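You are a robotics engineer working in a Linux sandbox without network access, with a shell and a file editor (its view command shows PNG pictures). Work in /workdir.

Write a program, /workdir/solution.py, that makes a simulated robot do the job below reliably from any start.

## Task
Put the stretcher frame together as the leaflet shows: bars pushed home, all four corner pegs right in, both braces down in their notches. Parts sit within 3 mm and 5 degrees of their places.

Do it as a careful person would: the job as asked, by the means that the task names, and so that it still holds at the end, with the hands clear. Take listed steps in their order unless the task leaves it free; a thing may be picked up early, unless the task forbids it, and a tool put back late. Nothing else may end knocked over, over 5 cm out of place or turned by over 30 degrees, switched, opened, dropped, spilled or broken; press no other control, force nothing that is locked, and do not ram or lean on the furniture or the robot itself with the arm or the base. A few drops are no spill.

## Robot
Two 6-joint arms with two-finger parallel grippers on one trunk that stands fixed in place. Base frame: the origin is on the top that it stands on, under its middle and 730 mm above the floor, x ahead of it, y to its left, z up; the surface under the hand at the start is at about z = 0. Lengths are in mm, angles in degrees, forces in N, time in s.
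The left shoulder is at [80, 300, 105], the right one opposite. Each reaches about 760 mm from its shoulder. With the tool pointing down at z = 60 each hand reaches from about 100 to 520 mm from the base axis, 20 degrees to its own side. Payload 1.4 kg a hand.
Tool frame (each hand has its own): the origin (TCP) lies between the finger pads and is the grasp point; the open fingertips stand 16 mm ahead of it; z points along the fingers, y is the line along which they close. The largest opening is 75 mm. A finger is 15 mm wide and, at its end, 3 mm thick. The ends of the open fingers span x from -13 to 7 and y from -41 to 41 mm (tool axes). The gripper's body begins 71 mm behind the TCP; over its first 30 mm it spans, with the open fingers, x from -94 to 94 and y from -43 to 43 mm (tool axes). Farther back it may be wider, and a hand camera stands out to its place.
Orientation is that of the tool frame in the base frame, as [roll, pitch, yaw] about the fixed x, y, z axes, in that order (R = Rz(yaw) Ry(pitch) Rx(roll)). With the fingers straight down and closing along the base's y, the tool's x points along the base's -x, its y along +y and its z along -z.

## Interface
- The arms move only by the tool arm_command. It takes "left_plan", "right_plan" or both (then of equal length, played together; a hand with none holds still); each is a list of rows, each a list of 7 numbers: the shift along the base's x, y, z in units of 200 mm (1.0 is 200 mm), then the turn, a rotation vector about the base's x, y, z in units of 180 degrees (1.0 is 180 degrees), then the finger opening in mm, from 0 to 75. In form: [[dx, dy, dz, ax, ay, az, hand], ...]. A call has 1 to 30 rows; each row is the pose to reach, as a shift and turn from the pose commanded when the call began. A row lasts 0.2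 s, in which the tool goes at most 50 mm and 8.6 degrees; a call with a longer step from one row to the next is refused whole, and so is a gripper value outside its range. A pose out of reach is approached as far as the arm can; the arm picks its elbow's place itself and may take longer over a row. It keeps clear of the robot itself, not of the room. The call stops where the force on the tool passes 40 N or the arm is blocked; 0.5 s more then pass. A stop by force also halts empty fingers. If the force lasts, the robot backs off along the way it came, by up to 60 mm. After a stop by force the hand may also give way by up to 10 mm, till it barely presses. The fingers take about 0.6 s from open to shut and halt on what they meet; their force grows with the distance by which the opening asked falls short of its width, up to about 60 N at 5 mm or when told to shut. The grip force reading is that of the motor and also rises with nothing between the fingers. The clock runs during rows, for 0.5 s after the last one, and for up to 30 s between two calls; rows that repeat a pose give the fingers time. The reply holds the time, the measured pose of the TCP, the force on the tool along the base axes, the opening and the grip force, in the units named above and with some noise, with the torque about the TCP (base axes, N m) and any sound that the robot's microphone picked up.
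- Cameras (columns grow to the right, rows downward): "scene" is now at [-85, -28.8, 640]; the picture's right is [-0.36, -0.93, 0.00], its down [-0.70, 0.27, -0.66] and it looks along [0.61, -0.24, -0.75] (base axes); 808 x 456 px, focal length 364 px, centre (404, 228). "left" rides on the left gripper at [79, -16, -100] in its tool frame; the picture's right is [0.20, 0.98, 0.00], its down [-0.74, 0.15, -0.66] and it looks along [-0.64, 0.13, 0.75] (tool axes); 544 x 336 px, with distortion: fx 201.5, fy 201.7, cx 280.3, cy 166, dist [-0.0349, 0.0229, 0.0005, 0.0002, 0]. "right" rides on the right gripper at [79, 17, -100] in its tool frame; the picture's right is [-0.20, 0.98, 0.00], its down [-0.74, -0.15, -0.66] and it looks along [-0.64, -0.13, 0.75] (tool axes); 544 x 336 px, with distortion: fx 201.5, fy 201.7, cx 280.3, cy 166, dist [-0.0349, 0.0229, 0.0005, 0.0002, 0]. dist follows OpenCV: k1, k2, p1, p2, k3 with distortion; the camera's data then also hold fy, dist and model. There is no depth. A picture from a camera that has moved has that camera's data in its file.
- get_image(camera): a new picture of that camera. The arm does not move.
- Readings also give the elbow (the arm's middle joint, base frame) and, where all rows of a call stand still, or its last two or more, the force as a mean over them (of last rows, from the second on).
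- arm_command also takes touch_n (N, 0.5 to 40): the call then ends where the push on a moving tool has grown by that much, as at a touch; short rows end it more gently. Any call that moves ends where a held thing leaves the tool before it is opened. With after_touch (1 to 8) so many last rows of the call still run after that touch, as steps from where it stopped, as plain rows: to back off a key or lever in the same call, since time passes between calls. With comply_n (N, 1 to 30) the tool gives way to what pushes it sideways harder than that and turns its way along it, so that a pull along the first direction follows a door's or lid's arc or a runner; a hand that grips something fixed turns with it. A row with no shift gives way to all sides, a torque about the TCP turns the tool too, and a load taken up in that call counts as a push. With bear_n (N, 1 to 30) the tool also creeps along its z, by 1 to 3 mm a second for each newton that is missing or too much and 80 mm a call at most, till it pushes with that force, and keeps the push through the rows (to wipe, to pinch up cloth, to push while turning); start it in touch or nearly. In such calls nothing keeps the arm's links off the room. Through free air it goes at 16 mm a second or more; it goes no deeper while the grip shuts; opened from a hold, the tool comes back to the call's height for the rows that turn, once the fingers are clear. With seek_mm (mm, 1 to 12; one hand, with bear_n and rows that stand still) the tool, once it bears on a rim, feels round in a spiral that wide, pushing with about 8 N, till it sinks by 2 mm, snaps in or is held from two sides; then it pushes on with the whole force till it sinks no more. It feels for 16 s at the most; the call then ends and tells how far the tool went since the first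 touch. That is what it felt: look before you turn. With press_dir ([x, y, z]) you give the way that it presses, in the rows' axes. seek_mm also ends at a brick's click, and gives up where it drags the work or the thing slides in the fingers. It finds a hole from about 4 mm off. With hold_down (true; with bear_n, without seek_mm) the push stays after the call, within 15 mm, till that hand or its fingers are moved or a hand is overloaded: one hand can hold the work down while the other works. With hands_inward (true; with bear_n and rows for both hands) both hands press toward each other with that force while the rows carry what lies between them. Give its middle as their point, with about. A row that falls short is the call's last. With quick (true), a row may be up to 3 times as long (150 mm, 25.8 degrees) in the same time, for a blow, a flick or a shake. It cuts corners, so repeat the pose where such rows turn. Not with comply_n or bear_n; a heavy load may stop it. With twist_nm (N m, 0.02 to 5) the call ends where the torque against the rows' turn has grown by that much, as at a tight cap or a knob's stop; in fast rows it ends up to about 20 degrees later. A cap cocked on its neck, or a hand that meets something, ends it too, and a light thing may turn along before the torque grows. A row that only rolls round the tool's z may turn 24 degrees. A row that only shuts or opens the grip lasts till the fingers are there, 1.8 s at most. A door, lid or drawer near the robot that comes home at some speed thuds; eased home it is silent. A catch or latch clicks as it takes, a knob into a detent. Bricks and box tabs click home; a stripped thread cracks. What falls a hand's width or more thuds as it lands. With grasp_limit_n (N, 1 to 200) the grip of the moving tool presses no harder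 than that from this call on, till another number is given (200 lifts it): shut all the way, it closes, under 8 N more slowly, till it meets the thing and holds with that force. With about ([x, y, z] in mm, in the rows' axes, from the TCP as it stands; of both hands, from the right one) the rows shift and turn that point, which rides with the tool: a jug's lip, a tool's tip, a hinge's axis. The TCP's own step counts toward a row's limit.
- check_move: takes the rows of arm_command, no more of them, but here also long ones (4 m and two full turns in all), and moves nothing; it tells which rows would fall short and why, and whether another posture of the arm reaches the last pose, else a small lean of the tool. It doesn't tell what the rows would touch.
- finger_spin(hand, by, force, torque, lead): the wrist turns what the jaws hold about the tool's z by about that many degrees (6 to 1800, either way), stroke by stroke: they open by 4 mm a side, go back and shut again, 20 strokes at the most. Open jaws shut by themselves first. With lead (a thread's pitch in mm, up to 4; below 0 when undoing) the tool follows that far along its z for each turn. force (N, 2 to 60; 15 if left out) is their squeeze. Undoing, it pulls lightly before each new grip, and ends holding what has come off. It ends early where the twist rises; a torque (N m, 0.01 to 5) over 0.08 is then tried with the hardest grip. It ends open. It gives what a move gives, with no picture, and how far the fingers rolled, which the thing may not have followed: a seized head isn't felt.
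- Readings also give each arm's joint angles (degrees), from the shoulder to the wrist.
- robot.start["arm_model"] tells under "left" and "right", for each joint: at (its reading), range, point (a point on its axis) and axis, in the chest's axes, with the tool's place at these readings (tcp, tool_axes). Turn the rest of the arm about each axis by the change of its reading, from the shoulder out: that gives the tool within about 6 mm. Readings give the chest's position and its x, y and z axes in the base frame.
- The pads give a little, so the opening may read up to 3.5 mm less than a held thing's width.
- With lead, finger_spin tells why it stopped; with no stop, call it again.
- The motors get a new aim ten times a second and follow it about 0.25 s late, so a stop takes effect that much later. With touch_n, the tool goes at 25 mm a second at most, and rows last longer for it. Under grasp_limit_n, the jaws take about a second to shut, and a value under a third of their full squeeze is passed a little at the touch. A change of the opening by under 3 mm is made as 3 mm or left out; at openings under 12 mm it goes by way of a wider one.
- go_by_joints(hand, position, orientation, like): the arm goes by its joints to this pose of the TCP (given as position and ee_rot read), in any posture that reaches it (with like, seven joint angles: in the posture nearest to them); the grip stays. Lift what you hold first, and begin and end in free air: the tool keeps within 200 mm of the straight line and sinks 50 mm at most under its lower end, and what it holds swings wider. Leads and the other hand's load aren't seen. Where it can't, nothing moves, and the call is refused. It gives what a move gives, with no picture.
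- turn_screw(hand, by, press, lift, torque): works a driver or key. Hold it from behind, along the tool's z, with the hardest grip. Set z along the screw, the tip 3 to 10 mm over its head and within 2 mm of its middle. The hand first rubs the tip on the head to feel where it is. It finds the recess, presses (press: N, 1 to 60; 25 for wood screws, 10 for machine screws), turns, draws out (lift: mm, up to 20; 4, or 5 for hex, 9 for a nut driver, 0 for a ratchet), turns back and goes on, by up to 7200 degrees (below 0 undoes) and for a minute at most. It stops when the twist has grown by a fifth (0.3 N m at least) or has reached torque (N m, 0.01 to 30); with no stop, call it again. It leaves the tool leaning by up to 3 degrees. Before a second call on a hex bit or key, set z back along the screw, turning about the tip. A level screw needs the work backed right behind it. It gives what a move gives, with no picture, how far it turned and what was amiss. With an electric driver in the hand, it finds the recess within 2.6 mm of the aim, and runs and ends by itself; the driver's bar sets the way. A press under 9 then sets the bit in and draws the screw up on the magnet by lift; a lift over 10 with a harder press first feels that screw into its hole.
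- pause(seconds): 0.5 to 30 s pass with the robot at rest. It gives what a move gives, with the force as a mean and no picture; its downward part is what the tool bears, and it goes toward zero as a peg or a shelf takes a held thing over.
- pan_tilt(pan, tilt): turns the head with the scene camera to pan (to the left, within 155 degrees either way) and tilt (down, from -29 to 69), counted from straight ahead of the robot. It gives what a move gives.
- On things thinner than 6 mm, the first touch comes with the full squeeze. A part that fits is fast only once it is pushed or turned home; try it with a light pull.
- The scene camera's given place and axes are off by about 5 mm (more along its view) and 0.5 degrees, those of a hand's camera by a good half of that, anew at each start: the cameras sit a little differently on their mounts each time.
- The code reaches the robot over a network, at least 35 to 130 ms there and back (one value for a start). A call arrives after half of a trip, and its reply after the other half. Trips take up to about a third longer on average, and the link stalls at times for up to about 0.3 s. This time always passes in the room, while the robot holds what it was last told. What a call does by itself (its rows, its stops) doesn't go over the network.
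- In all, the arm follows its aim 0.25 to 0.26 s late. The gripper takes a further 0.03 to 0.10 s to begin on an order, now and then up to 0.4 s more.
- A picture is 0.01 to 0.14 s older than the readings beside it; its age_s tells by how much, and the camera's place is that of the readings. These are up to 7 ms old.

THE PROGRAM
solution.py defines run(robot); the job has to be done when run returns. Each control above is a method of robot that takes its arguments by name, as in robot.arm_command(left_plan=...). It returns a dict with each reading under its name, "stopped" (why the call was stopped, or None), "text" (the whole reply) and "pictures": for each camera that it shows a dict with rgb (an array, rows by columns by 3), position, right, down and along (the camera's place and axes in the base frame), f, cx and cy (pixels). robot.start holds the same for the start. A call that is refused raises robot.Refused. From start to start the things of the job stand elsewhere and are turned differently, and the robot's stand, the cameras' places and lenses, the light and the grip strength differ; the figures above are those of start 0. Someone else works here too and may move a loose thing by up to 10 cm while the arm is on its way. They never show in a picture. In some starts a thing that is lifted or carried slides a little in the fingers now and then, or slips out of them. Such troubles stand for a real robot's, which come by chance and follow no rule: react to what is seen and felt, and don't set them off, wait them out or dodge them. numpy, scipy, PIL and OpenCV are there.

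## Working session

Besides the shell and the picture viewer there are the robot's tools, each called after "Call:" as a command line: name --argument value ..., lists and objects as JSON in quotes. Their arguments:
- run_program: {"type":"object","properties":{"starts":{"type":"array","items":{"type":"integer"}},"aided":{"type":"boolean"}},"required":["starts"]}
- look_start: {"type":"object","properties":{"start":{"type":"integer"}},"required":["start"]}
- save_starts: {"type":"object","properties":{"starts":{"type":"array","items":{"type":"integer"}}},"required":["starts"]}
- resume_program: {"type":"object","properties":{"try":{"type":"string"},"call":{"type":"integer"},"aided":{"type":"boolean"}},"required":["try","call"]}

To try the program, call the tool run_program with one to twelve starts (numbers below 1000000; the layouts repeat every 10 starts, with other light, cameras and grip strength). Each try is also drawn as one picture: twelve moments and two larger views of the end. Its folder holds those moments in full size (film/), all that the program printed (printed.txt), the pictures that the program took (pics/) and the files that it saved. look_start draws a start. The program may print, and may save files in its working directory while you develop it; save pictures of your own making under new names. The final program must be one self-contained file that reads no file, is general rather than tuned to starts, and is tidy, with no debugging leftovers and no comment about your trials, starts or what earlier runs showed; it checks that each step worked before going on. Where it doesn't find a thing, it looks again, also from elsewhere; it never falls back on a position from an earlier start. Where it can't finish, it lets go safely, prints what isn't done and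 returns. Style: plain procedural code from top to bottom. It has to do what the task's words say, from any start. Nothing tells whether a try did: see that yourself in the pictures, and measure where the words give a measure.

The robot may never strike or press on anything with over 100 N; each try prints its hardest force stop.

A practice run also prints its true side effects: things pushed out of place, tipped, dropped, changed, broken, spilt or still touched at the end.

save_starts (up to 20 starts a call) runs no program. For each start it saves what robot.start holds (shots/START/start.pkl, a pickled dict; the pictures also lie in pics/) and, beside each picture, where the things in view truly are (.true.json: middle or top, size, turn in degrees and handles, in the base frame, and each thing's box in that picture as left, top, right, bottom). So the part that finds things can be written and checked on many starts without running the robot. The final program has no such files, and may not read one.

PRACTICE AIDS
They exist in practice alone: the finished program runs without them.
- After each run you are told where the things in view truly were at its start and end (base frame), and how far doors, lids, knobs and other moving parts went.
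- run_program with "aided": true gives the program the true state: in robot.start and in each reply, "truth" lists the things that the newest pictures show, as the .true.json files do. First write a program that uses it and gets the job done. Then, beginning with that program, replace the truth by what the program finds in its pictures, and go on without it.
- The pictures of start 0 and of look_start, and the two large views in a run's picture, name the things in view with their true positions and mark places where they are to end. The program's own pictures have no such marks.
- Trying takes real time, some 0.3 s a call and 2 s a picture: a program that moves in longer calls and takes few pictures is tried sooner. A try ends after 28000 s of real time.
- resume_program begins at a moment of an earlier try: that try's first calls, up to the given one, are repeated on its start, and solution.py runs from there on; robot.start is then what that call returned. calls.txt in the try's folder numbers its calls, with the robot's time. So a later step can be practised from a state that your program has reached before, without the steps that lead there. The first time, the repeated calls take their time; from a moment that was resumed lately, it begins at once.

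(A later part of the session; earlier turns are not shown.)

```bash
cd /workdir && for s in 144 147; do echo == $s; grep -v ' look ' runs/056_start$s/looks.txt | awk '/STEP the short brace/{f=1} f' | cut -c1-200; done
```

```text
== 144
[492] STEP the short brace isn't down
[496] frame A [ 250.1 -314.3  -90.3] S0 [0.21, 0.27, -0.08] S1 [-0.08, -0.59, 0.04] B [-0.09, 0.31, -0.12]
[496] gaps [0.4 0.  0.7 0.6] [ 0.2  0.4 -0.1  0.1] -0.1
[527] short brace [ 3.5 -0.7 -1.3  3.5  0.1  1.9] frame moved [ 1.7 -1.  -0.2]
[534] frame A [ 249.9 -314.8  -90.4] S0 [0.81, 0.48, -0.28] S1 [-0.29, -0.66, -0.25] B [0.91, 0.65, -0.37] sb [5.27, -0.56, -0.37]
[534] front [ 5.   0.1 -0.7  5.  -0.3 -1.5] lap 5.01
[536] frame A [ 249.6 -314.7  -90.3] S0 [1.06, 0.25, -0.18] S1 [-0.04, -0.6, -0.25] B [1.06, 0.99, -0.49] sb [4.72, -0.8, -0.42]
[536] side [ 4.2 -0.   0.1  4.2 -0.5 -0.4] lap 4.21
[536] Trouble: the short brace isn't down
[545] STEP the short brace isn't down
[549] frame A [ 249.9 -314.6  -90.4] S0 [0.68, 0.19, -0.24] S1 [-0.39, -0.84, -0.22] B [1.16, 0.47, -0.46] sb [4.42, -0.95, -0.45]
[549] gaps [0.6 0.9 0.5 0.1] [ 0.7  0.8 -0.4 -0.2] 1.2
[588] frame A [ 249.7 -315.1  -90.3] S0 [-0.01, 0.48, -0.28] S1 [-0.46, -0.57, -0.22] B [0.84, -0.48, -0.14] sb [4.52, -0.41, -0.36]
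[588] gaps [1.  0.8 0.2 0.1] [ 0.  -0.2 -0.5 -0.3] 0.8
[615] short brace [ 1.5 -0.3 -1.   1.5  0.3  1.3] frame moved [ 1.1 -2.  -0. ]
[622] frame A [ 249.7 -317.6  -90.4] S0 [0.08, 1.02, -0.18] S1 [-0.23, -0.34, -0.04] B [0.19, 0.6, -0.09] sb [2.43, -0.07, -0.3]
[622] front [ 2.5  0.5 -0.8  2.5 -0.4 -1.3] lap 2.51
[624] frame A [ 249.4 -317.5  -90.4] S0 [0.4, 0.67, -0.03] S1 [0.01, -0.27, -0.04] B [0.36, 1.1, -0.17] sb [1.96, -0.35, -0.33]
[624] side [ 1.8  0.2  0.1  1.8 -0.6 -0.4] lap 1.75
[624] STEP the long brace isn't down
[628] frame A [ 249.6 -317.6  -90.4] S0 [0.16, 0.84, -0.12] S1 [-0.17, -0.43, -0.05] B [0.27, 0.79, -0.13] sb [1.63, -0.38, -0.24]
[628] gaps [1.1 0.9 0.3 0.3] [ 0.2  0.9 -0.2  0.7] 0.3
[651] lap 1.56 aside 5.4 hand -31
[664] caught [ 2.2  0.2  2.1  0.1 -0.5  0.1] [ 0.5  0.7  0.5 -2.2  0.7 -1. ]
[672] caught [-0.6  0.1 -1.2 -0.1  0.4  0.5] [ 0.1 -1.2 -0.9 -2.1 -1.1 -1.2]
[690] frame A [ 251.6 -318.   -89.6] S0 [0.02, -0.66, -1.08] S1 [0.06, -1.92, -0.88] B [3.52, 0.28, -0.13] sb [0.27, -1.78, -1.18] lb [-6.59, 0.11, -0.13]
[690] front [-8.3  0.4  0.4 -8.5 -0.2  9.5] lap 0.24
[714] frame A [ 251.6 -318.4  -89.6] S0 [0.2, -0.67, -1.05] S1 [-0.02, -1.9, -0.91] B [3.37, 0.51, -0.13] sb [-0.97, -1.86, -1.07] lb [2.04, 0.13, 0.01]
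[714] front [ 0.2 -0.1  0.1  0.2  0.2 -0.6] lap -1.06
[716] frame A [ 251.2 -318.4  -89.6] S0 [0.63, -1.1, -0.91] S1 [0.33, -1.79, -0.91] B [3.5, 1.19, -0.19] sb [0.01, -1.9, -1.01] lb [2.09, 0.42, -0.11]
[716] side [ 0.2  0.  -0.   0.2 -0.2 -0.4] lap -0.47
[716] STEP the frame isn't square
[720] frame A [ 251.5 -318.4  -89.6] S0 [0.32, -0.86, -0.98] S1 [-0.06, -2.08, -0.93] B [3.45, 0.72, -0.14] sb [-0.39, -2.08, -1.02] lb [2.05, 0.03, -0.12]
[720] gaps [0.9 0.9 0.4 0.3] [ 0.3  0.7 -0.   0.5] 3.5
[759] frame A [ 251.7 -318.5  -89.7] S0 [0.17, -0.56, -0.52] S1 [-0.21, -0.92, -0.19] B [1.39, 0.69, -0.12] sb [-0.95, -1.57, -0.5] lb [1.37, 0.36, 0.06]
[759] gaps [ 0.4 -0.1  0.6 -0.1] [ 0.2  0.8 -0.2  0.6] 1.4
[774] frame A [ 251.7 -318.4  -89.7] S0 [0.1, -0.47, -0.39] S1 [-0.21, -0.61, -0.1] B [1.05, 0.63, -0.21] sb [-1.08, -1.25, -0.3] lb [1.21, 0.44, 0.04]
[774] gaps [ 0.2 -0.1  0.4 -0.3] [ 0.1  1.  -0.2  0.4] 1.1
[775] The frame is together.
== 147
[444] STEP the short brace isn't down
[448] frame A [ 246.9 -304.2  -90.5] S0 [-0.01, -0.07, -0.06] S1 [-0.4, -0.73, -0.03] B [0.27, 0.08, -0.02]
[448] gaps [0.  0.1 0.7 0.5] [-0.   0.1 -0.4  0.4] 0.3
[481] short brace [ 3.2  0.1 -0.9  3.2  0.6  2. ] frame moved [ 1.7 -1.  -0.1]
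[488] frame A [ 247.  -305.   -90.5] S0 [0.08, 0.7, -0.25] S1 [-0.32, -0.45, -0.16] B [0.44, 0.08, -0.24] sb [4.51, -0.28, -0.31]
[488] front [ 4.6  0.3 -1.   4.6 -0.4 -0.1] lap 4.64
[490] frame A [ 246.6 -304.9  -90.5] S0 [0.42, 0.37, -0.07] S1 [-0.05, -0.34, -0.17] B [0.62, 0.68, -0.37] sb [4.47, -0.51, -0.33]
[490] side [ 4.3  0.1 -0.   4.3 -0.5 -0.1] lap 4.28
[490] Trouble: the short brace isn't down
[499] STEP the short brace isn't down
[503] frame A [ 246.9 -304.8  -90.6] S0 [-0.05, 0.36, -0.16] S1 [-0.4, -0.54, -0.15] B [0.79, 0.18, -0.28] sb [4.26, -0.56, -0.32]
[503] gaps [0.6 0.9 0.3 0. ] [-0.   0.9 -0.4 -0.1] 0.8
[525] short brace [ 1.9 -0.6 -2.4  1.9 -0.4  0.3] frame moved [ 1.7 -0.9  0.1]
[532] frame A [ 247.  -305.9  -90.6] S0 [0.29, 0.57, -0.21] S1 [-0.19, -0.77, -0.1] B [0.69, 0.71, -0.21] sb [2.03, -0.62, -0.27]
[532] front [ 2.  -0.1 -1.3  2.  -0.4 -2. ] lap 1.98
[534] frame A [ 246.8 -306.   -90.6] S0 [0.59, 0.42, -0.07] S1 [0.0, -0.53, -0.11] B [0.73, 1.14, -0.31] sb [1.23, -0.8, -0.3]
[534] side [ 0.9 -0.3 -0.   0.9 -0.6 -0.7] lap 0.93
[534] STEP the long brace isn't down
[538] frame A [ 247.  -306.1  -90.6] S0 [0.37, 0.68, -0.17] S1 [-0.21, -0.71, -0.11] B [0.66, 0.8, -0.28] sb [0.69, -0.71, -0.2]
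[538] gaps [1.  1.  0.5 0.2] [ 0.4  1.1 -0.2  0.4] 0.7
[552] lap 0.94 aside 5.1 hand 31
[571] frame A [ 247.2 -306.2  -90.7] S0 [-0.49, 0.48, -0.32] S1 [-0.06, -0.65, -0.06] B [0.89, 0.33, -0.18] sb [-0.2, -0.75, -0.49] lb [-7.31, 0.23, 0.04]
[571] front [-8.   0.6  0.7 -8.1  0.4  8.8] lap 0.07
[590] frame A [ 247.2 -306.8  -90.6] S0 [0.05, 0.68, -0.22] S1 [-1.0, -0.55, -0.07] B [0.8, 0.38, -0.28] sb [-0.91, -0.9, -0.23] lb [1.14, -0.06, -0.03]
[590] front [ 0.2 -0.  -0.1  0.2  0.9 -0.4] lap -0.43
[592] frame A [ 246.8 -306.8  -90.6] S0 [0.63, 0.31, -0.07] S1 [-0.78, -0.41, -0.09] B [0.92, 1.09, -0.42] sb [0.0, -0.98, -0.19] lb [1.16, 0.22, -0.1]
[592] side [ 0.2 -0.2 -0.2  0.2  0.8 -0.3] lap 0.07
[593] The frame is together.
```

```bash
cd /workdir && for s in 146 149; do echo == $s; grep -v ' look ' runs/056_start$s/looks.txt | grep -v -E 'hover|proud|peg tilt' | cut -c1-170; done
```

```text
== 146
[14] STEP a short bar isn't home
[89] frame A [ 254.5 -299.3  -89.1] S0 [1.18, 0.93, 0.22]
[89] STEP a short bar isn't home
[91] Trouble: the short bar isn't where it was
[102] found S1 [ 392.9 -522.5   -1.1] -> [ 448.1 -484.2   -2.6] 12.0 [-177.4  129. ]
[110] STEP a short bar isn't home
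[163] frame A [ 254.3 -299.3  -89.2] S0 [1.07, 0.72, 0.4] S1 [-0.07, -2.24, 0.22]
[163] STEP the second long bar isn't home
[163] second [375.5 -78.5 -89. ] wide [ 506.7 -244. ]
[218] second [-1.8 41.5 -0.1] wide [-0.2  2.9]
[239] frame A [ 254.3 -299.6  -89.1] S0 [1.18, 1.18, 0.29] S1 [-0.2, -2.02, 0.25] B [-0.99, 1.75, -0.31]
[239] second [-1.   1.7 -0.3] wide [0.7 2.6]
[239] STEP a corner peg isn't in
[243] frame A [ 254.2 -299.4  -89.2] S0 [1.03, 0.79, 0.36] S1 [-0.07, -2.19, 0.29] B [-0.93, 1.83, -0.27]
[243] gaps [0.1 0.5 2.7 2.6] [ 1.   1.4 -0.1  1.3] -0.9
[263] frame A [ 254.6 -298.1  -89. ] S0 [1.04, -0.6, -0.36] S1 [0.75, -0.6, -0.23] B [1.02, 1.51, -0.34]
[263] gaps [ 0.  -0.2  0.2  0. ] [ 1.   1.3  0.8 -0. ] 1.0
[279] frame A [ 254.6 -298.1  -89. ] S0 [0.17, -0.13, -0.29] S1 [-0.4, -0.64, -0.16] B [0.71, -0.24, -0.18]
[279] gaps [0.4 0.1 0.4 0.2] [ 0.2  0.  -0.4 -0.2] 0.7
[312] caught [ 0.   0.8  0.8  0.4 -0.5 -0. ] [-0.3  0.8  1.1 -2.1 -0.9 -0.6]
[346] peg 15.1(3) 9.5(1) 3.9(2) -0.2(4)
[350] STEP a corner peg isn't in
[354] frame A [ 255.1 -297.6  -89.2] S0 [0.12, 0.22, -0.2] S1 [-0.38, -0.37, -0.0] B [0.2, -0.15, -0.12]
[354] gaps [0.6 0.1 0.4 0.2] [ 0.1 -0.  -0.4 -0. ] 0.2
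[387] peg 14.9(4) 8.8(2) 2.4(0) 0.1(4)
[391] STEP a corner peg isn't in
[395] frame A [ 254.8 -297.1  -89.1] S0 [-0.01, -0.39, -0.25] S1 [-0.06, -0.75, -0.1] B [0.81, 0.03, -0.07]
[395] gaps [ 0.1 -0.   0.6  0.1] [-0.   0.2 -0.1 -0.1] 0.8
[434] peg 16.9(7) 9.4(-0) 2.6(0) -0.9(-0)
[438] STEP a corner peg isn't in
[442] frame A [ 253.9 -297.6  -88.8] S0 [0.89, -0.2, -0.29] S1 [-0.38, -1.34, -0.56] B [0.81, 0.23, -0.22]
[442] gaps [0.3 0.1 0.3 1.5] [ 0.9 -0.2 -0.4  0.1] 0.8
[466] frame A [ 253.8 -297.3  -88.9] S0 [0.62, -0.16, -0.11] S1 [-0.32, -0.06, 0.01] B [0.18, 0.22, -0.14]
[466] gaps [ 0.  -0.2  0.1 -0.1] [ 0.6 -0.1 -0.3  0.2] 0.2
[496] peg 15.0(3) 8.9(-0) 2.8(1) -0.9(0)
[500] STEP the short brace isn't down
[504] frame A [ 253.7 -296.9  -89.1] S0 [0.64, 0.32, 0.17] S1 [-0.36, 0.03, 0.14] B [-0.64, 0.2, -0.19]
[504] gaps [ 0.  -0.   0.2  0.4] [ 0.6 -0.  -0.4  0.1] -0.6
[530] short brace [-0.8  0.2 -0.2 -0.8 -0.5  0.6] frame moved [-1. -1.  0.]
[537] frame A [ 253.4 -298.7  -88.8] S0 [0.83, 1.18, -0.3] S1 [-0.53, -0.12, -0.05] B [0.21, 0.09, -0.28] sb [0.35, -0.09, -0.2]
[537] front [ 0.2  0.3 -1.   0.2 -0.2 -0.5] lap 0.19
[539] frame A [ 253.  -298.8  -88.8] S0 [1.16, 1.19, -0.28] S1 [-0.03, 0.07, -0.04] B [0.02, 0.72, -0.18] sb [0.23, 0.17, -0.14]
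[539] side [-0.3  0.4  0.3 -0.3 -0.1 -0.6] lap -0.33
[539] STEP the long brace isn't down
[543] frame A [ 253.4 -298.5  -88.8] S0 [0.72, 0.79, -0.23] S1 [-0.4, -0.29, -0.04] B [0.26, 0.21, -0.2] sb [-0.3, -0.52, -0.17]
[543] gaps [1.2 0.6 0.2 0.1] [ 0.7 -0.1 -0.4  0.2] 0.3
[588] frame A [ 253.8 -299.9  -88.9] S0 [0.84, 1.0, 0.29] S1 [-0.54, 0.59, 0.37] B [-1.46, 0.27, -0.24] sb [-0.28, 0.78, 0.23]
[588] gaps [0.5 0.1 0.1 0.2] [ 0.8 -0.  -0.5  0.3] -1.5
[601] lap -0.38 aside -4.7 hand -31
[631] caught [0.9 0.8 0.5 0.2 0.3 0.1] [-0.4  0.6  0.4 -0.9 -2.1 -1. ]
[648] frame A [ 254.1 -300.5  -89. ] S0 [1.06, 1.13, 0.27] S1 [0.06, 0.57, 0.38] B [-1.76, 0.46, -0.26] sb [-0.99, 0.67, 0.14] lb [-6.5, 0.66, -0.19]
[648] front [-5.8  0.   7.9 -5.8  0.1  7.5] lap -1.55
[660] lap -0.29 aside -4.7 hand -32
[701] frame A [ 254.5 -300.7  -89.1] S0 [1.28, 1.22, 0.18] S1 [0.7, 0.56, 0.37] B [-1.7, 0.94, -0.03] sb [-0.93, 0.74, 0.25] lb [-7.36, 1.01, -0.11]
[701] front [-6.6 -0.   7.9 -6.6  0.   7.6] lap -1.92
[713] lap -0.16 aside 4.6 hand -31
[748] frame A [ 254.4 -301.1  -89.1] S0 [-0.59, 1.52, 0.01] S1 [0.46, 0.63, 0.39] B [-1.7, 0.72, -0.1] sb [-0.49, 0.68, 0.17] lb [-7.39, 0.12, 0.17]
[748] front [-6.6  0.3  0.7 -6.8  0.1  8.9] lap -0.43
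[764] frame A [ 254.6 -301.2  -89.1] S0 [0.06, 1.49, 0.04] S1 [0.47, 0.56, 0.41] B [-1.72, 0.83, -0.1] sb [-1.06, 0.6, 0.49] lb [-0.17, 0.46, 0.18]
[764] front [ 0.4 -0.   0.1  0.4  0.4 -0.4] lap -1.33
[766] frame A [ 254.2 -301.2  -89.1] S0 [0.36, 1.58, 0.06] S1 [0.88, 0.78, 0.43] B [-1.91, 1.54, 0.05] sb [-0.14, 0.78, 0.38] lb [-0.38, 0.79, 0.19]
[766] side [ 0.4 -0.   0.   0.4  0.3 -0.4] lap -0.77
[766] STEP the frame isn't square
[770] frame A [ 254.5 -300.9  -89.1] S0 [0.14, 1.2, 0.08] S1 [0.29, 0.34, 0.4] B [-1.47, 1.0, -0.0] sb [-0.58, 0.09, 0.42] lb [-0.07, 0.44, 0.13]
[770] gaps [ 1.  -0.1  0.4  0.4] [0.1 0.9 0.3 0.7] -1.5
[796] frame A [ 254.6 -300.8  -89.1] S0 [0.62, 0.55, -0.05] S1 [0.17, 0.13, 0.1] B [-0.53, 1.1, -0.07] sb [-1.03, 0.05, 0.07] lb [0.07, 0.67, 0.01]
[796] gaps [ 0.6 -0.1  0.1  0.2] [0.6 0.6 0.2 0.8] -0.5
[797] The frame is together.
== 149
[14] STEP a short bar isn't home
[81] frame A [ 253.7 -303.5  -89.5] S0 [0.76, 1.73, 0.14]
[81] STEP a short bar isn't home
[149] frame A [ 253.5 -303.2  -89.6] S0 [0.78, 1.58, 0.21] S1 [-0.25, -2.15, -0.09]
[149] STEP the second long bar isn't home
[149] second [375.7 -78.3 -89. ] wide [ 507.4 -243.6]
[207] second [-0.6 43.2 -0.3] wide [1.5 2.4]
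[227] frame A [ 253.4 -303.7  -89.5] S0 [0.54, 1.57, 0.25] S1 [-0.36, -2.03, 0.0] B [-0.35, 6.98, 0.03]
[227] second [-0.3  7.   0. ] wide [1.7 2.4]
[250] frame A [ 253.4 -303.8  -89.6] S0 [-0.34, 1.64, 0.16] S1 [-0.35, -2.08, -0.01] B [-0.37, -0.41, -0.02]
[250] second [-0.4 -0.4 -0. ] wide [1.6 2.5]
[250] STEP a corner peg isn't in
[254] frame A [ 253.4 -304.   -89.5] S0 [-0.2, 1.85, 0.11] S1 [-0.43, -1.96, -0.04] B [-0.44, -0.45, -0.04]
[254] gaps [1.6 1.6 1.9 2.5] [-0.2 -0.1 -0.4 -0.1] -0.4
[275] frame A [ 253.4 -303.4  -89.6] S0 [-0.31, 0.7, 0.11] S1 [-0.11, -0.08, -0.07] B [0.25, -0.35, -0.03]
[275] gaps [ 0.5  1.1 -0.  -0. ] [-0.3  0.  -0.1 -0.3] 0.2
[318] peg 14.5(3) 7.5(2) 1.8(3) -0.3(6)
[322] STEP a corner peg isn't in
[326] frame A [ 253.7 -303.1  -89.5] S0 [0.28, 0.4, 0.12] S1 [-0.48, -0.6, -0.13] B [0.74, -0.13, -0.21]
[326] gaps [0.2 1.3 0.4 0.1] [ 0.3  0.1 -0.5 -0.1] 0.7
[347] frame A [ 253.4 -303.4  -89.5] S0 [0.27, -0.28, -0.31] S1 [-0.41, -0.47, -0.12] B [0.76, -0.23, -0.17]
[347] gaps [ 0.3 -0.1  0.3 -0.1] [ 0.3 -0.1 -0.4 -0.2] 0.8
[380] peg 18.0(9) 11.5(3) 4.2(2) -1.1(6)
[384] STEP a corner peg isn't in
[388] frame A [ 252.6 -303.7  -89.8] S0 [0.32, 1.22, 0.2] S1 [0.8, 0.19, 0.68] B [-1.66, 0.96, 0.25]
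[388] gaps [ 0.8 -0.1  1.   0.3] [0.3 0.1 0.8 0.8] -1.7
[417] frame A [ 252.5 -303.7  -89.8] S0 [-0.12, 1.25, 0.21] S1 [0.08, 0.3, 0.58] B [-1.48, -0.09, 0.02]
[417] gaps [0.9 0.1 0.7 0.1] [-0.1 -0.   0.1 -0.1] -1.5
[435] caught [-1.5 -2.  -0.1 -0.5  0.5 -0. ] [0.2 1.5 0.9 2.3 1.  0.5]
[492] peg 15.7(2) 9.1(-0) 3.1(0) 0.0(3)
[496] STEP a corner peg isn't in
[500] frame A [ 252.3 -304.5  -89.7] S0 [0.18, 1.2, 0.01] S1 [-0.13, 0.26, 0.39] B [-1.1, 0.18, -0.07]
[500] gaps [1.2 0.1 0.4 0.1] [ 0.2  0.2 -0.1  0.2] -1.1
[542] peg 18.4(6) 14.0(0) 8.6(0) 2.5(-1) -0.8(0)
[546] STEP the short brace isn't down
[550] frame A [ 252.1 -304.1  -89.9] S0 [0.21, 1.4, 0.29] S1 [0.0, 0.45, 0.6] B [-1.88, 0.28, -0.13]
[550] gaps [0.9 0.  0.6 0.4] [ 0.2  0.4  0.  -0. ] -1.9
[572] frame A [ 252.  -304.4  -89.9] S0 [0.22, 1.5, 0.16] S1 [-0.25, 0.61, 0.56] B [-1.82, -0.03, -0.13]
[572] gaps [ 1.2 -0.   0.4  0.2] [ 0.2  0.  -0.2 -0.1] -1.8
[610] frame A [ 251.7 -305.1  -89.7] S0 [0.0, 0.58, 0.2] S1 [-0.22, 0.35, 0.25] B [-0.98, 0.05, -0.0]
[610] gaps [ 0.2 -0.1  0.1  0.2] [ 0.   0.1 -0.2  0.3] -1.0
[644] short brace [-1.1  0.6  0.2 -1.1 -0.1  0.5] frame moved [ 0.2 -1.7  0.1]
[651] frame A [ 251.9 -307.7  -89.4] S0 [0.26, 1.17, -0.12] S1 [-0.28, 0.03, 0.05] B [-0.89, 0.35, -0.02] sb [-0.7, 0.63, 0.06]
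[651] front [-0.7  0.5 -0.7 -0.7 -0.1 -0.5] lap -0.69
[653] frame A [ 251.7 -307.7  -89.4] S0 [0.37, 0.9, 0.04] S1 [-0.08, 0.14, 0.08] B [-0.8, 0.78, -0.11] sb [-0.78, 0.45, 0.06]
[653] side [-0.9  0.3  0.1 -0.9 -0.2 -0.6] lap -0.93
[653] STEP the long brace isn't down
[657] frame A [ 251.8 -307.8  -89.4] S0 [0.32, 1.05, -0.04] S1 [-0.23, -0.06, 0.05] B [-0.89, 0.49, -0.09] sb [-1.07, 0.49, 0.11]
[657] gaps [1.1 0.1 0.2 0.9] [ 0.3  0.4 -0.2  0.5] -0.9
[668] lap -1.11 aside -5.2 hand -32
[693] frame A [ 252.1 -308.   -89.5] S0 [0.52, 1.15, -0.19] S1 [0.33, 0.07, 0.05] B [-1.0, 0.34, -0.06] sb [0.54, 0.55, -0.09] lb [-8.13, 1.03, -0.14]
[693] front [-7.5  0.8  0.3 -7.6  0.4  8.8] lap 0.12
[720] frame A [ 252.1 -308.5  -89.5] S0 [0.34, 1.27, -0.21] S1 [-0.57, 0.1, 0.04] B [-0.91, 0.32, -0.07] sb [-1.17, 0.22, 0.11] lb [0.19, 0.9, -0.15]
[720] front [ 0.4  0.9  0.   0.4  1.1 -0.6] lap -1.07
[722] frame A [ 251.7 -308.5  -89.5] S0 [0.71, 0.8, -0.06] S1 [-0.33, 0.23, 0.04] B [-0.82, 0.8, -0.2] sb [-0.19, 0.17, 0.21] lb [0.27, 1.14, -0.22]
[722] side [ 0.4  0.9  0.1  0.4  1.  -0.4] lap -0.39
[723] The frame is together.
```

```bash
cd /workdir && cp -r src bak/src_056_ok12 && df -h /workdir | tail -1
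```

```text
/dev/vda        252G   17G   65G  21% /
```

Call:
run_program --starts '[150,151,152,153,154,156,165,168,175,178,167,189]'

```text
start 150: the program ran to its end; ended at 982 s after 587 calls; force stops 0; side effects: none; picture: runs/057_start150/film.png
truly, at the start (base frame, mm): long stretcher bar middle [250.0, -305.0, 23.0], turned 90.0 degrees; long stretcher bar middle [375.0, -680.0, 23.0], turned -179.0 degrees; short stretcher bar middle [385.0, -530.0, 23.0], turned 88.0 degrees; short stretcher bar middle [365.0, -80.0, 23.0], turned 92.0 degrees; short cross brace middle [375.0, -605.0, 18.0], turned 180.0 degrees; long cross brace middle [375.0, -5.0, 18.0], turned 180.0 degrees; corner peg middle [460.0, 80.0, 32.0], turned 90.0 degrees; corner peg middle [410.0, 80.0, 32.0], turned 90.0 degrees; corner peg middle [360.0, 80.0, 32.0], turned 90.0 degrees; corner peg middle [310.0, 80.0, 32.0], turned 90.0 degrees; leaflet middle [17.0, -629.0, 133.0], turned 89.0 degrees; peg holder middle [385.0, 80.0, 24.0], turned 90.0 degrees; work board middle [375.0, -305.0, 6.0], turned 90.0 degrees
truly, at the end (base frame, mm): long stretcher bar middle [250.0, -308.0, 23.0], turned 91.0 degrees; long stretcher bar middle [454.0, -305.0, 23.0], turned 91.0 degrees; short stretcher bar middle [353.0, -438.0, 23.0], turned 91.0 degrees; short stretcher bar middle [350.0, -174.0, 23.0], turned 91.0 degrees; short cross brace middle [352.0, -307.0, 28.0], turned -179.0 degrees; long cross brace middle [352.0, -307.0, 28.0], turned 91.0 degrees; corner peg middle [455.0, -437.0, 30.0], turned 26.0 degrees; corner peg middle [452.0, -173.0, 30.0], turned 46.0 degrees; corner peg middle [251.0, -439.0, 30.0], turned 4.0 degrees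; corner peg middle [248.0, -175.0, 30.0], turned 76.0 degrees; peg holder middle [388.0, 81.0, 24.0], turned 90.0 degrees; work board middle [375.0, -305.0, 6.0], turned 90.0 degrees; leaflet middle [17.0, -629.0, 133.0], turned 89.0 degrees
[586] The frame is together.

start 151: the program ran to its end; ended at 1007 s after 627 calls; force stops 0; side effects: none; picture: runs/057_start151/film.png
truly, at the start (base frame, mm): long stretcher bar middle [251.0, -314.0, 23.0], turned 89.0 degrees; long stretcher bar middle [369.0, -691.0, 23.0], turned 180.0 degrees; short stretcher bar middle [382.0, -542.0, 23.0], turned 87.0 degrees; short stretcher bar middle [371.0, -91.0, 23.0], turned 91.0 degrees; short cross brace middle [371.0, -616.0, 18.0], turned 179.0 degrees; long cross brace middle [382.0, -16.0, 18.0], turned 179.0 degrees; corner peg middle [469.0, 67.0, 32.0], turned 89.0 degrees; corner peg middle [419.0, 68.0, 32.0], turned 89.0 degrees; corner peg middle [369.0, 69.0, 32.0], turned 89.0 degrees; corner peg middle [319.0, 70.0, 32.0], turned 89.0 degrees; work board middle [376.0, -316.0, 6.0], turned 89.0 degrees; peg holder middle [394.0, 68.0, 24.0], turned 89.0 degrees
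truly, at the end (base frame, mm): long stretcher bar middle [250.0, -317.0, 23.0], turned 89.0 degrees; long stretcher bar middle [454.0, -320.0, 23.0], turned 89.0 degrees; short stretcher bar middle [350.0, -450.0, 23.0], turned 89.0 degrees; short stretcher bar middle [353.0, -186.0, 23.0], turned 89.0 degrees; short cross brace middle [351.0, -319.0, 28.0], turned 179.0 degrees; long cross brace middle [352.0, -319.0, 28.0], turned 89.0 degrees; corner peg middle [452.0, -452.0, 30.0], turned 25.0 degrees; corner peg middle [456.0, -188.0, 30.0], turned 57.0 degrees; corner peg middle [248.0, -449.0, 30.0], turned 2.0 degrees; corner peg middle [252.0, -185.0, 30.0], turned 74.0 degrees; peg holder middle [397.0, 71.0, 24.0], turned 91.0 degrees; work board middle [376.0, -316.0, 6.0], turned 89.0 degrees; leaflet middle [24.0, -613.0, 133.0], turned 89.0 degrees
[626] The frame is together.

start 152: the program ran to its end; ended at 1070 s after 650 calls; force stops 0; side effects: none; picture: runs/057_start152/film.png
truly, at the start (base frame, mm): long stretcher bar middle [254.0, -312.0, 23.0], turned 90.0 degrees; long stretcher bar middle [382.0, -686.0, 23.0], turned -179.0 degrees; short stretcher bar middle [391.0, -536.0, 23.0], turned 88.0 degrees; short stretcher bar middle [368.0, -86.0, 23.0], turned 92.0 degrees; short cross brace middle [381.0, -611.0, 18.0], turned -180.0 degrees; long cross brace middle [377.0, -11.0, 18.0], turned -180.0 degrees; corner peg middle [462.0, 75.0, 32.0], turned 90.0 degrees; corner peg middle [412.0, 75.0, 32.0], turned 90.0 degrees; corner peg middle [362.0, 74.0, 32.0], turned 90.0 degrees; corner peg middle [312.0, 74.0, 32.0], turned 90.0 degrees; work board middle [379.0, -311.0, 6.0], turned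 90.0 degrees; peg holder middle [387.0, 74.0, 24.0], turned 90.0 degrees
truly, at the end (base frame, mm): long stretcher bar middle [253.0, -314.0, 23.0], turned 90.0 degrees; long stretcher bar middle [458.0, -313.0, 23.0], turned 90.0 degrees; short stretcher bar middle [356.0, -445.0, 23.0], turned 90.0 degrees; short stretcher bar middle [354.0, -181.0, 23.0], turned 90.0 degrees; short cross brace middle [355.0, -313.0, 28.0], turned -180.0 degrees; long cross brace middle [355.0, -313.0, 28.0], turned 90.0 degrees; corner peg middle [458.0, -444.0, 30.0], turned 19.0 degrees; corner peg middle [457.0, -180.0, 30.0], turned 45.0 degrees; corner peg middle [254.0, -446.0, 30.0], turned 4.0 degrees; corner peg middle [252.0, -182.0, 30.0], turned 75.0 degrees; peg holder middle [388.0, 78.0, 24.0], turned 91.0 degrees; work board middle [379.0, -311.0, 6.0], turned 90.0 degrees; leaflet middle [45.0, -623.0, 133.0], turned 84.0 degrees
[377] found lb [382.3 -18.5  -0.2] -> [339.7 -75.2   1.2] 12.0 [-247.1  162.3]
[524] Trouble: the short brace isn't down
[649] The frame is together.

start 153: the program ran to its end; ended at 1112 s after 664 calls; force stops 0; side effects: none; picture: runs/057_start153/film.png
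truly, at the start (base frame, mm): long stretcher bar middle [250.0, -305.0, 23.0], turned 90.0 degrees; long stretcher bar middle [375.0, -680.0, 23.0], turned -179.0 degrees; short stretcher bar middle [385.0, -530.0, 23.0], turned 88.0 degrees; short stretcher bar middle [365.0, -80.0, 23.0], turned 92.0 degrees; short cross brace middle [375.0, -605.0, 18.0], turned 180.0 degrees; long cross brace middle [375.0, -5.0, 18.0], turned 180.0 degrees; corner peg middle [460.0, 80.0, 32.0], turned 90.0 degrees; corner peg middle [410.0, 80.0, 32.0], turned 90.0 degrees; corner peg middle [360.0, 80.0, 32.0], turned 90.0 degrees; corner peg middle [310.0, 80.0, 32.0], turned 90.0 degrees; work board middle [375.0, -305.0, 6.0], turned 90.0 degrees; peg holder middle [385.0, 80.0, 24.0], turned 90.0 degrees
truly, at the end (base frame, mm): long stretcher bar middle [249.0, -307.0, 23.0], turned 90.0 degrees; long stretcher bar middle [454.0, -307.0, 23.0], turned 90.0 degrees; short stretcher bar middle [352.0, -439.0, 23.0], turned 90.0 degrees; short stretcher bar middle [351.0, -175.0, 23.0], turned 90.0 degrees; short cross brace middle [352.0, -307.0, 28.0], turned -180.0 degrees; long cross brace middle [352.0, -307.0, 28.0], turned 90.0 degrees; corner peg middle [454.0, -438.0, 30.0], turned 28.0 degrees; corner peg middle [453.0, -174.0, 30.0], turned 57.0 degrees; corner peg middle [250.0, -439.0, 30.0], turned 10.0 degrees; corner peg middle [249.0, -175.0, 30.0], turned 75.0 degrees; peg holder middle [387.0, 80.0, 24.0], turned 91.0 degrees; leaflet middle [65.0, -661.0, 133.0], turned 95.0 degrees; work board middle [375.0, -305.0, 6.0], turned 90.0 degrees
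[663] The frame is together.

start 154: the program ran to its end; ended at 1153 s after 693 calls; force stops 0; side effects: none; picture: runs/057_start154/film.png
truly, at the start (base frame, mm): long stretcher bar middle [250.0, -305.0, 23.0], turned 90.0 degrees; long stretcher bar middle [375.0, -680.0, 23.0], turned -179.0 degrees; short stretcher bar middle [385.0, -530.0, 23.0], turned 88.0 degrees; short stretcher bar middle [365.0, -80.0, 23.0], turned 92.0 degrees; short cross brace middle [375.0, -605.0, 18.0], turned 180.0 degrees; long cross brace middle [375.0, -5.0, 18.0], turned 180.0 degrees; corner peg middle [460.0, 80.0, 32.0], turned 90.0 degrees; corner peg middle [410.0, 80.0, 32.0], turned 90.0 degrees; corner peg middle [360.0, 80.0, 32.0], turned 90.0 degrees; corner peg middle [310.0, 80.0, 32.0], turned 90.0 degrees; work board middle [375.0, -305.0, 6.0], turned 90.0 degrees; peg holder middle [385.0, 80.0, 24.0], turned 90.0 degrees
truly, at the end (base frame, mm): long stretcher bar middle [249.0, -306.0, 23.0], turned 90.0 degrees; long stretcher bar middle [453.0, -307.0, 23.0], turned 90.0 degrees; short stretcher bar middle [350.0, -438.0, 23.0], turned 90.0 degrees; short stretcher bar middle [352.0, -174.0, 23.0], turned 90.0 degrees; short cross brace middle [351.0, -307.0, 28.0], turned 180.0 degrees; long cross brace middle [351.0, -307.0, 28.0], turned 90.0 degrees; corner peg middle [452.0, -439.0, 30.0], turned 26.0 degrees; corner peg middle [454.0, -175.0, 30.0], turned 61.0 degrees; corner peg middle [248.0, -438.0, 30.0], turned 4.0 degrees; corner peg middle [250.0, -173.0, 30.0], turned 71.0 degrees; peg holder middle [389.0, 82.0, 24.0], turned 89.0 degrees; work board middle [375.0, -305.0, 6.0], turned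 90.0 degrees; leaflet middle [23.0, -642.0, 133.0], turned 96.0 degrees
[550] Trouble: the short brace isn't down
[692] The frame is together.

start 156: the program ran to its end; ended at 1059 s after 604 calls; force stops 0; side effects: none; picture: runs/057_start156/film.png
truly, at the start (base frame, mm): long stretcher bar middle [249.0, -296.0, 23.0], turned 91.0 degrees; long stretcher bar middle [380.0, -669.0, 23.0], turned -178.0 degrees; short stretcher bar middle [387.0, -519.0, 23.0], turned 89.0 degrees; short stretcher bar middle [360.0, -69.0, 23.0], turned 93.0 degrees; short cross brace middle [379.0, -594.0, 18.0], turned -179.0 degrees; long cross brace middle [369.0, 6.0, 18.0], turned -179.0 degrees; corner peg middle [452.0, 93.0, 32.0], turned 91.0 degrees; corner peg middle [402.0, 92.0, 32.0], turned 91.0 degrees; corner peg middle [352.0, 91.0, 32.0], turned 91.0 degrees; corner peg middle [302.0, 90.0, 32.0], turned 91.0 degrees; work board middle [374.0, -294.0, 6.0], turned 91.0 degrees; peg holder middle [377.0, 91.0, 24.0], turned 91.0 degrees
truly, at the end (base frame, mm): long stretcher bar middle [249.0, -299.0, 23.0], turned 91.0 degrees; long stretcher bar middle [453.0, -296.0, 23.0], turned 91.0 degrees; short stretcher bar middle [353.0, -429.0, 23.0], turned 91.0 degrees; short stretcher bar middle [349.0, -165.0, 23.0], turned 91.0 degrees; short cross brace middle [351.0, -298.0, 28.0], turned -179.0 degrees; long cross brace middle [351.0, -298.0, 28.0], turned 91.0 degrees; corner peg middle [455.0, -428.0, 30.0], turned 28.0 degrees; corner peg middle [451.0, -164.0, 30.0], turned 59.0 degrees; corner peg middle [251.0, -431.0, 30.0], turned 5.0 degrees; corner peg middle [247.0, -166.0, 30.0], turned 76.0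 degrees; peg holder middle [378.0, 91.0, 24.0], turned 91.0 degrees; work board middle [374.0, -294.0, 6.0], turned 91.0 degrees; leaflet middle [39.0, -645.0, 133.0], turned 84.0 degrees
[603] The frame is together.

start 165: the program ran to its end; ended at 1987 s after 1024 calls; force stops 0; side effects: none; picture: runs/057_start165/film.png
truly, at the start (base frame, mm): long stretcher bar middle [306.0, -292.0, 23.0], turned 90.0 degrees; long stretcher bar middle [433.0, -666.0, 23.0], turned -179.0 degrees; short stretcher bar middle [442.0, -516.0, 23.0], turned 88.0 degrees; short stretcher bar middle [419.0, -66.0, 23.0], turned 92.0 degrees; short cross brace middle [433.0, -591.0, 18.0], turned -180.0 degrees; long cross brace middle [428.0, 9.0, 18.0], turned -180.0 degrees; corner peg middle [513.0, 94.0, 32.0], turned 90.0 degrees; corner peg middle [463.0, 94.0, 32.0], turned 90.0 degrees; corner peg middle [413.0, 93.0, 32.0], turned 90.0 degrees; corner peg middle [363.0, 93.0, 32.0], turned 90.0 degrees; leaflet middle [83.0, -636.0, 133.0], turned 101.0 degrees; peg holder middle [438.0, 94.0, 24.0], turned 90.0 degrees; work board middle [431.0, -291.0, 6.0], turned 90.0 degrees; tape measure middle [-145.0, -885.0, 33.0], turned -70.0 degrees
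truly, at the end (base frame, mm): long stretcher bar middle [272.0, -293.0, 23.0], turned 90.0 degrees; long stretcher bar middle [476.0, -294.0, 23.0], turned 90.0 degrees; short stretcher bar middle [373.0, -426.0, 23.0], turned 90.0 degrees; short stretcher bar middle [375.0, -161.0, 23.0], turned 90.0 degrees; short cross brace middle [373.0, -294.0, 28.0], turned 179.0 degrees; long cross brace middle [412.0, -86.0, 24.0], turned 161.0 degrees; corner peg middle [475.0, -426.0, 30.0], turned 28.0 degrees; corner peg middle [477.0, -162.0, 30.0], turned 62.0 degrees; corner peg middle [271.0, -425.0, 30.0], turned 15.0 degrees; corner peg middle [273.0, -161.0, 30.0], turned 74.0 degrees; peg holder middle [445.0, 95.0, 24.0], turned 89.0 degrees; leaflet middle [83.0, -636.0, 133.0], turned 101.0 degrees; work board middle [431.0, -291.0, 6.0], turned 90.0 degrees
[667] Trouble: the right arm stopped: what it held has slipped out
[678] found lb [ 414.8 -139.9  137.3] -> [423.6 -79.7 159. ] 12.0 [-154.5 -262.9 -156.4 -236.4  -66.9  -16.   -16.5   31.3]
[723] found lb [423.6 -76.2 159.4] -> [420.7 -88.5 159. ] 26.4 [-49.6 -53.1  18.4  -7.5  27.4]
[727] Trouble: the hand can't get at the long brace
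[748] found lb [422.  -85.8 -21. ] -> [420.4 -86.1 -20.5] 21.9 [-40.4   1.1 -11.    7.9 -51.9 -35.2  21.8 -12.5]
[785] Trouble: the arm can't reach [363. -67.  39.]
[813] Trouble: the long brace isn't where it was
[845] found lb [399.7 -87.9 -19.2] -> [396.1 -81.  -19.4] 14.9 [-54.4 -51.3   6.3  10.6 -37.5 -64.2 -25.4   7.5]
[863] found lb [396.1 -81.  -19.4] -> [421.6 -82.4 -19.5] 12.0 [-66.4 -61.5 -37.6 -36.3 -39.5 -16.3 -18.   20.6]
[869] Trouble: the long brace isn't where it was
[880] found lb [421.6 -82.4 -19.5] -> [422.6 -81.6 -19.6] 12.0 [-45.8 -14.4  12.8  -3.4 -47.4 -11.    1.5  -3.6]
[894] Trouble: the long brace isn't where it was
[932] found lb [421.8 -78.5 -19.1] -> [418.5 -89.8 -19.9] 25.0 [-46.4 -44.3  -6.8  13.9  24.7]
[944] Trouble: the hand can't get at the long brace
[957] Trouble: the hand can't get at the long brace
[970] Trouble: the hand can't get at the long brace
[983] Trouble: the hand can't get at the long brace
[996] Trouble: the hand can't get at the long brace
[1009] Trouble: the hand can't get at the long brace
[1022] Trouble: the hand can't get at the long brace
[1023] Not done: the long brace isn't down.

start 168: the program ran to its end; ended at 1139 s after 691 calls; force stops 0; side effects: none; picture: runs/057_start168/film.png
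truly, at the start (base frame, mm): long stretcher bar middle [296.0, -297.0, 23.0], turned 90.0 degrees; long stretcher bar middle [424.0, -671.0, 23.0], turned -179.0 degrees; short stretcher bar middle [433.0, -521.0, 23.0], turned 88.0 degrees; short stretcher bar middle [410.0, -71.0, 23.0], turned 92.0 degrees; short cross brace middle [424.0, -596.0, 18.0], turned -180.0 degrees; long cross brace middle [419.0, 4.0, 18.0], turned -180.0 degrees; corner peg middle [503.0, 89.0, 32.0], turned 90.0 degrees; corner peg middle [453.0, 89.0, 32.0], turned 90.0 degrees; corner peg middle [403.0, 89.0, 32.0], turned 90.0 degrees; corner peg middle [353.0, 88.0, 32.0], turned 90.0 degrees; leaflet middle [65.0, -634.0, 133.0], turned 94.0 degrees; peg holder middle [428.0, 89.0, 24.0], turned 90.0 degrees; work board middle [421.0, -296.0, 6.0], turned 90.0 degrees
truly, at the end (base frame, mm): long stretcher bar middle [270.0, -300.0, 23.0], turned 91.0 degrees; long stretcher bar middle [475.0, -298.0, 23.0], turned 90.0 degrees; short stretcher bar middle [373.0, -431.0, 23.0], turned 90.0 degrees; short stretcher bar middle [371.0, -167.0, 23.0], turned 91.0 degrees; short cross brace middle [372.0, -299.0, 28.0], turned -180.0 degrees; long cross brace middle [372.0, -299.0, 28.0], turned 91.0 degrees; corner peg middle [475.0, -430.0, 30.0], turned 25.0 degrees; corner peg middle [473.0, -166.0, 30.0], turned 68.0 degrees; corner peg middle [271.0, -432.0, 30.0], turned 14.0 degrees; corner peg middle [269.0, -168.0, 30.0], turned 74.0 degrees; peg holder middle [433.0, 87.0, 24.0], turned 90.0 degrees; leaflet middle [65.0, -634.0, 133.0], turned 94.0 degrees; work board middle [421.0, -296.0, 6.0], turned 90.0 degrees
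[16] Trouble: the long bar isn't where it was
[27] found A [ 298.2 -296.   -89.6] -> [ 395.4 -295.   -78.8] 12.0 [-289.1  290.1]
[690] The frame is together.

start 175: the program ran to its end; ended at 1282 s after 772 calls; force stops 0; side effects: none; picture: runs/057_start175/film.png
truly, at the start (base frame, mm): long stretcher bar middle [306.0, -292.0, 23.0], turned 90.0 degrees; long stretcher bar middle [433.0, -666.0, 23.0], turned -179.0 degrees; short stretcher bar middle [442.0, -516.0, 23.0], turned 88.0 degrees; short stretcher bar middle [419.0, -66.0, 23.0], turned 92.0 degrees; short cross brace middle [433.0, -591.0, 18.0], turned -180.0 degrees; long cross brace middle [428.0, 9.0, 18.0], turned -180.0 degrees; corner peg middle [513.0, 94.0, 32.0], turned 90.0 degrees; corner peg middle [463.0, 94.0, 32.0], turned 90.0 degrees; corner peg middle [413.0, 93.0, 32.0], turned 90.0 degrees; corner peg middle [363.0, 93.0, 32.0], turned 90.0 degrees; leaflet middle [83.0, -636.0, 133.0], turned 101.0 degrees; peg holder middle [438.0, 94.0, 24.0], turned 90.0 degrees; work board middle [431.0, -291.0, 6.0], turned 90.0 degrees; tape measure middle [-145.0, -885.0, 33.0], turned -70.0 degrees
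truly, at the end (base frame, mm): long stretcher bar middle [274.0, -292.0, 23.0], turned 90.0 degrees; long stretcher bar middle [478.0, -290.0, 23.0], turned 90.0 degrees; short stretcher bar middle [377.0, -423.0, 23.0], turned 90.0 degrees; short stretcher bar middle [375.0, -158.0, 23.0], turned 91.0 degrees; short cross brace middle [376.0, -291.0, 28.0], turned -180.0 degrees; long cross brace middle [376.0, -291.0, 28.0], turned 90.0 degrees; corner peg middle [479.0, -422.0, 30.0], turned 33.0 degrees; corner peg middle [477.0, -158.0, 30.0], turned 65.0 degrees; corner peg middle [275.0, -424.0, 30.0], turned 14.0 degrees; corner peg middle [273.0, -160.0, 30.0], turned 73.0 degrees; peg holder middle [442.0, 95.0, 24.0], turned 91.0 degrees; leaflet middle [83.0, -636.0, 133.0], turned 101.0 degrees; work board middle [431.0, -291.0, 6.0], turned 90.0 degrees
[771] The frame is together.

start 178: the program ran to its end; ended at 1162 s after 714 calls; force stops 0; side effects: none; picture: runs/057_start178/film.png
truly, at the start (base frame, mm): long stretcher bar middle [296.0, -297.0, 23.0], turned 90.0 degrees; long stretcher bar middle [424.0, -671.0, 23.0], turned -179.0 degrees; short stretcher bar middle [433.0, -521.0, 23.0], turned 88.0 degrees; short stretcher bar middle [410.0, -71.0, 23.0], turned 92.0 degrees; short cross brace middle [424.0, -596.0, 18.0], turned -180.0 degrees; long cross brace middle [419.0, 4.0, 18.0], turned -180.0 degrees; corner peg middle [503.0, 89.0, 32.0], turned 90.0 degrees; corner peg middle [453.0, 89.0, 32.0], turned 90.0 degrees; corner peg middle [403.0, 89.0, 32.0], turned 90.0 degrees; corner peg middle [353.0, 88.0, 32.0], turned 90.0 degrees; leaflet middle [65.0, -634.0, 133.0], turned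 94.0 degrees; peg holder middle [428.0, 89.0, 24.0], turned 90.0 degrees; work board middle [421.0, -296.0, 6.0], turned 90.0 degrees
truly, at the end (base frame, mm): long stretcher bar middle [276.0, -297.0, 23.0], turned 91.0 degrees; long stretcher bar middle [480.0, -294.0, 23.0], turned 91.0 degrees; short stretcher bar middle [380.0, -427.0, 23.0], turned 91.0 degrees; short stretcher bar middle [377.0, -163.0, 23.0], turned 91.0 degrees; short cross brace middle [378.0, -296.0, 28.0], turned -179.0 degrees; long cross brace middle [378.0, -296.0, 28.0], turned 91.0 degrees; corner peg middle [481.0, -426.0, 30.0], turned 33.0 degrees; corner peg middle [478.0, -162.0, 30.0], turned 62.0 degrees; corner peg middle [278.0, -428.0, 30.0], turned 13.0 degrees; corner peg middle [274.0, -164.0, 30.0], turned 74.0 degrees; peg holder middle [429.0, 92.0, 24.0], turned 90.0 degrees; leaflet middle [65.0, -634.0, 133.0], turned 94.0 degrees; work board middle [421.0, -296.0, 6.0], turned 90.0 degrees
[16] Trouble: the long bar isn't where it was
[27] found A [ 294.8 -297.5  -89.6] -> [ 339.3 -336.2  -85.5] 12.0 [-137.8  190.1  200.7  225.   232.1]
[713] The frame is together.

start 167: the program ran to its end; ended at 1007 s after 600 calls; force stops 0; side effects: none; picture: runs/057_start167/film.png
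truly, at the start (base frame, mm): long stretcher bar middle [247.0, -304.0, 23.0], turned 90.0 degrees; long stretcher bar middle [372.0, -679.0, 23.0], turned -179.0 degrees; short stretcher bar middle [382.0, -529.0, 23.0], turned 88.0 degrees; short stretcher bar middle [363.0, -79.0, 23.0], turned 92.0 degrees; short cross brace middle [372.0, -604.0, 18.0], turned 180.0 degrees; long cross brace middle [373.0, -4.0, 18.0], turned 180.0 degrees; corner peg middle [458.0, 80.0, 32.0], turned 90.0 degrees; corner peg middle [408.0, 81.0, 32.0], turned 90.0 degrees; corner peg middle [358.0, 81.0, 32.0], turned 90.0 degrees; corner peg middle [308.0, 81.0, 32.0], turned 90.0 degrees; leaflet middle [29.0, -624.0, 133.0], turned 78.0 degrees; peg holder middle [383.0, 81.0, 24.0], turned 90.0 degrees; work board middle [372.0, -304.0, 6.0], turned 90.0 degrees
truly, at the end (base frame, mm): long stretcher bar middle [247.0, -307.0, 23.0], turned 90.0 degrees; long stretcher bar middle [452.0, -307.0, 23.0], turned 90.0 degrees; short stretcher bar middle [349.0, -439.0, 23.0], turned 90.0 degrees; short stretcher bar middle [349.0, -175.0, 23.0], turned 90.0 degrees; short cross brace middle [349.0, -307.0, 28.0], turned 180.0 degrees; long cross brace middle [349.0, -308.0, 28.0], turned 90.0 degrees; corner peg middle [451.0, -439.0, 30.0], turned 23.0 degrees; corner peg middle [452.0, -175.0, 30.0], turned 49.0 degrees; corner peg middle [247.0, -439.0, 30.0], turned 3.0 degrees; corner peg middle [248.0, -174.0, 30.0], turned 72.0 degrees; peg holder middle [384.0, 81.0, 24.0], turned 89.0 degrees; work board middle [372.0, -304.0, 6.0], turned 90.0 degrees; leaflet middle [29.0, -624.0, 133.0], turned 78.0 degrees
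[599] The frame is together.

start 189: the program ran to its end; ended at 1057 s after 605 calls; force stops 0; side effects: none; picture: runs/057_start189/film.png
truly, at the start (base frame, mm): long stretcher bar middle [250.0, -305.0, 23.0], turned 90.0 degrees; long stretcher bar middle [375.0, -680.0, 23.0], turned -179.0 degrees; short stretcher bar middle [385.0, -530.0, 23.0], turned 88.0 degrees; short stretcher bar middle [365.0, -80.0, 23.0], turned 92.0 degrees; short cross brace middle [375.0, -605.0, 18.0], turned 180.0 degrees; long cross brace middle [375.0, -5.0, 18.0], turned 180.0 degrees; corner peg middle [460.0, 80.0, 32.0], turned 90.0 degrees; corner peg middle [410.0, 80.0, 32.0], turned 90.0 degrees; corner peg middle [360.0, 80.0, 32.0], turned 90.0 degrees; corner peg middle [310.0, 80.0, 32.0], turned 90.0 degrees; leaflet middle [45.0, -662.0, 133.0], turned 88.0 degrees; peg holder middle [385.0, 80.0, 24.0], turned 90.0 degrees; work board middle [375.0, -305.0, 6.0], turned 90.0 degrees
truly, at the end (base frame, mm): long stretcher bar middle [251.0, -304.0, 23.0], turned 90.0 degrees; long stretcher bar middle [455.0, -303.0, 23.0], turned 90.0 degrees; short stretcher bar middle [353.0, -436.0, 23.0], turned 90.0 degrees; short stretcher bar middle [353.0, -171.0, 23.0], turned 90.0 degrees; short cross brace middle [353.0, -304.0, 28.0], turned -180.0 degrees; long cross brace middle [353.0, -304.0, 28.0], turned 90.0 degrees; corner peg middle [455.0, -435.0, 30.0], turned 28.0 degrees; corner peg middle [454.0, -171.0, 30.0], turned 61.0 degrees; corner peg middle [251.0, -436.0, 30.0], turned 4.0 degrees; corner peg middle [251.0, -172.0, 30.0], turned 71.0 degrees; peg holder middle [386.0, 80.0, 24.0], turned 90.0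 degrees; work board middle [375.0, -305.0, 6.0], turned 90.0 degrees; leaflet middle [45.0, -662.0, 133.0], turned 88.0 degrees
[332] found lb [375.5  -6.6   0.3] -> [342.4 -83.7  -0.3] 12.0 [-275.7  169.8]
[604] The frame is together.
```

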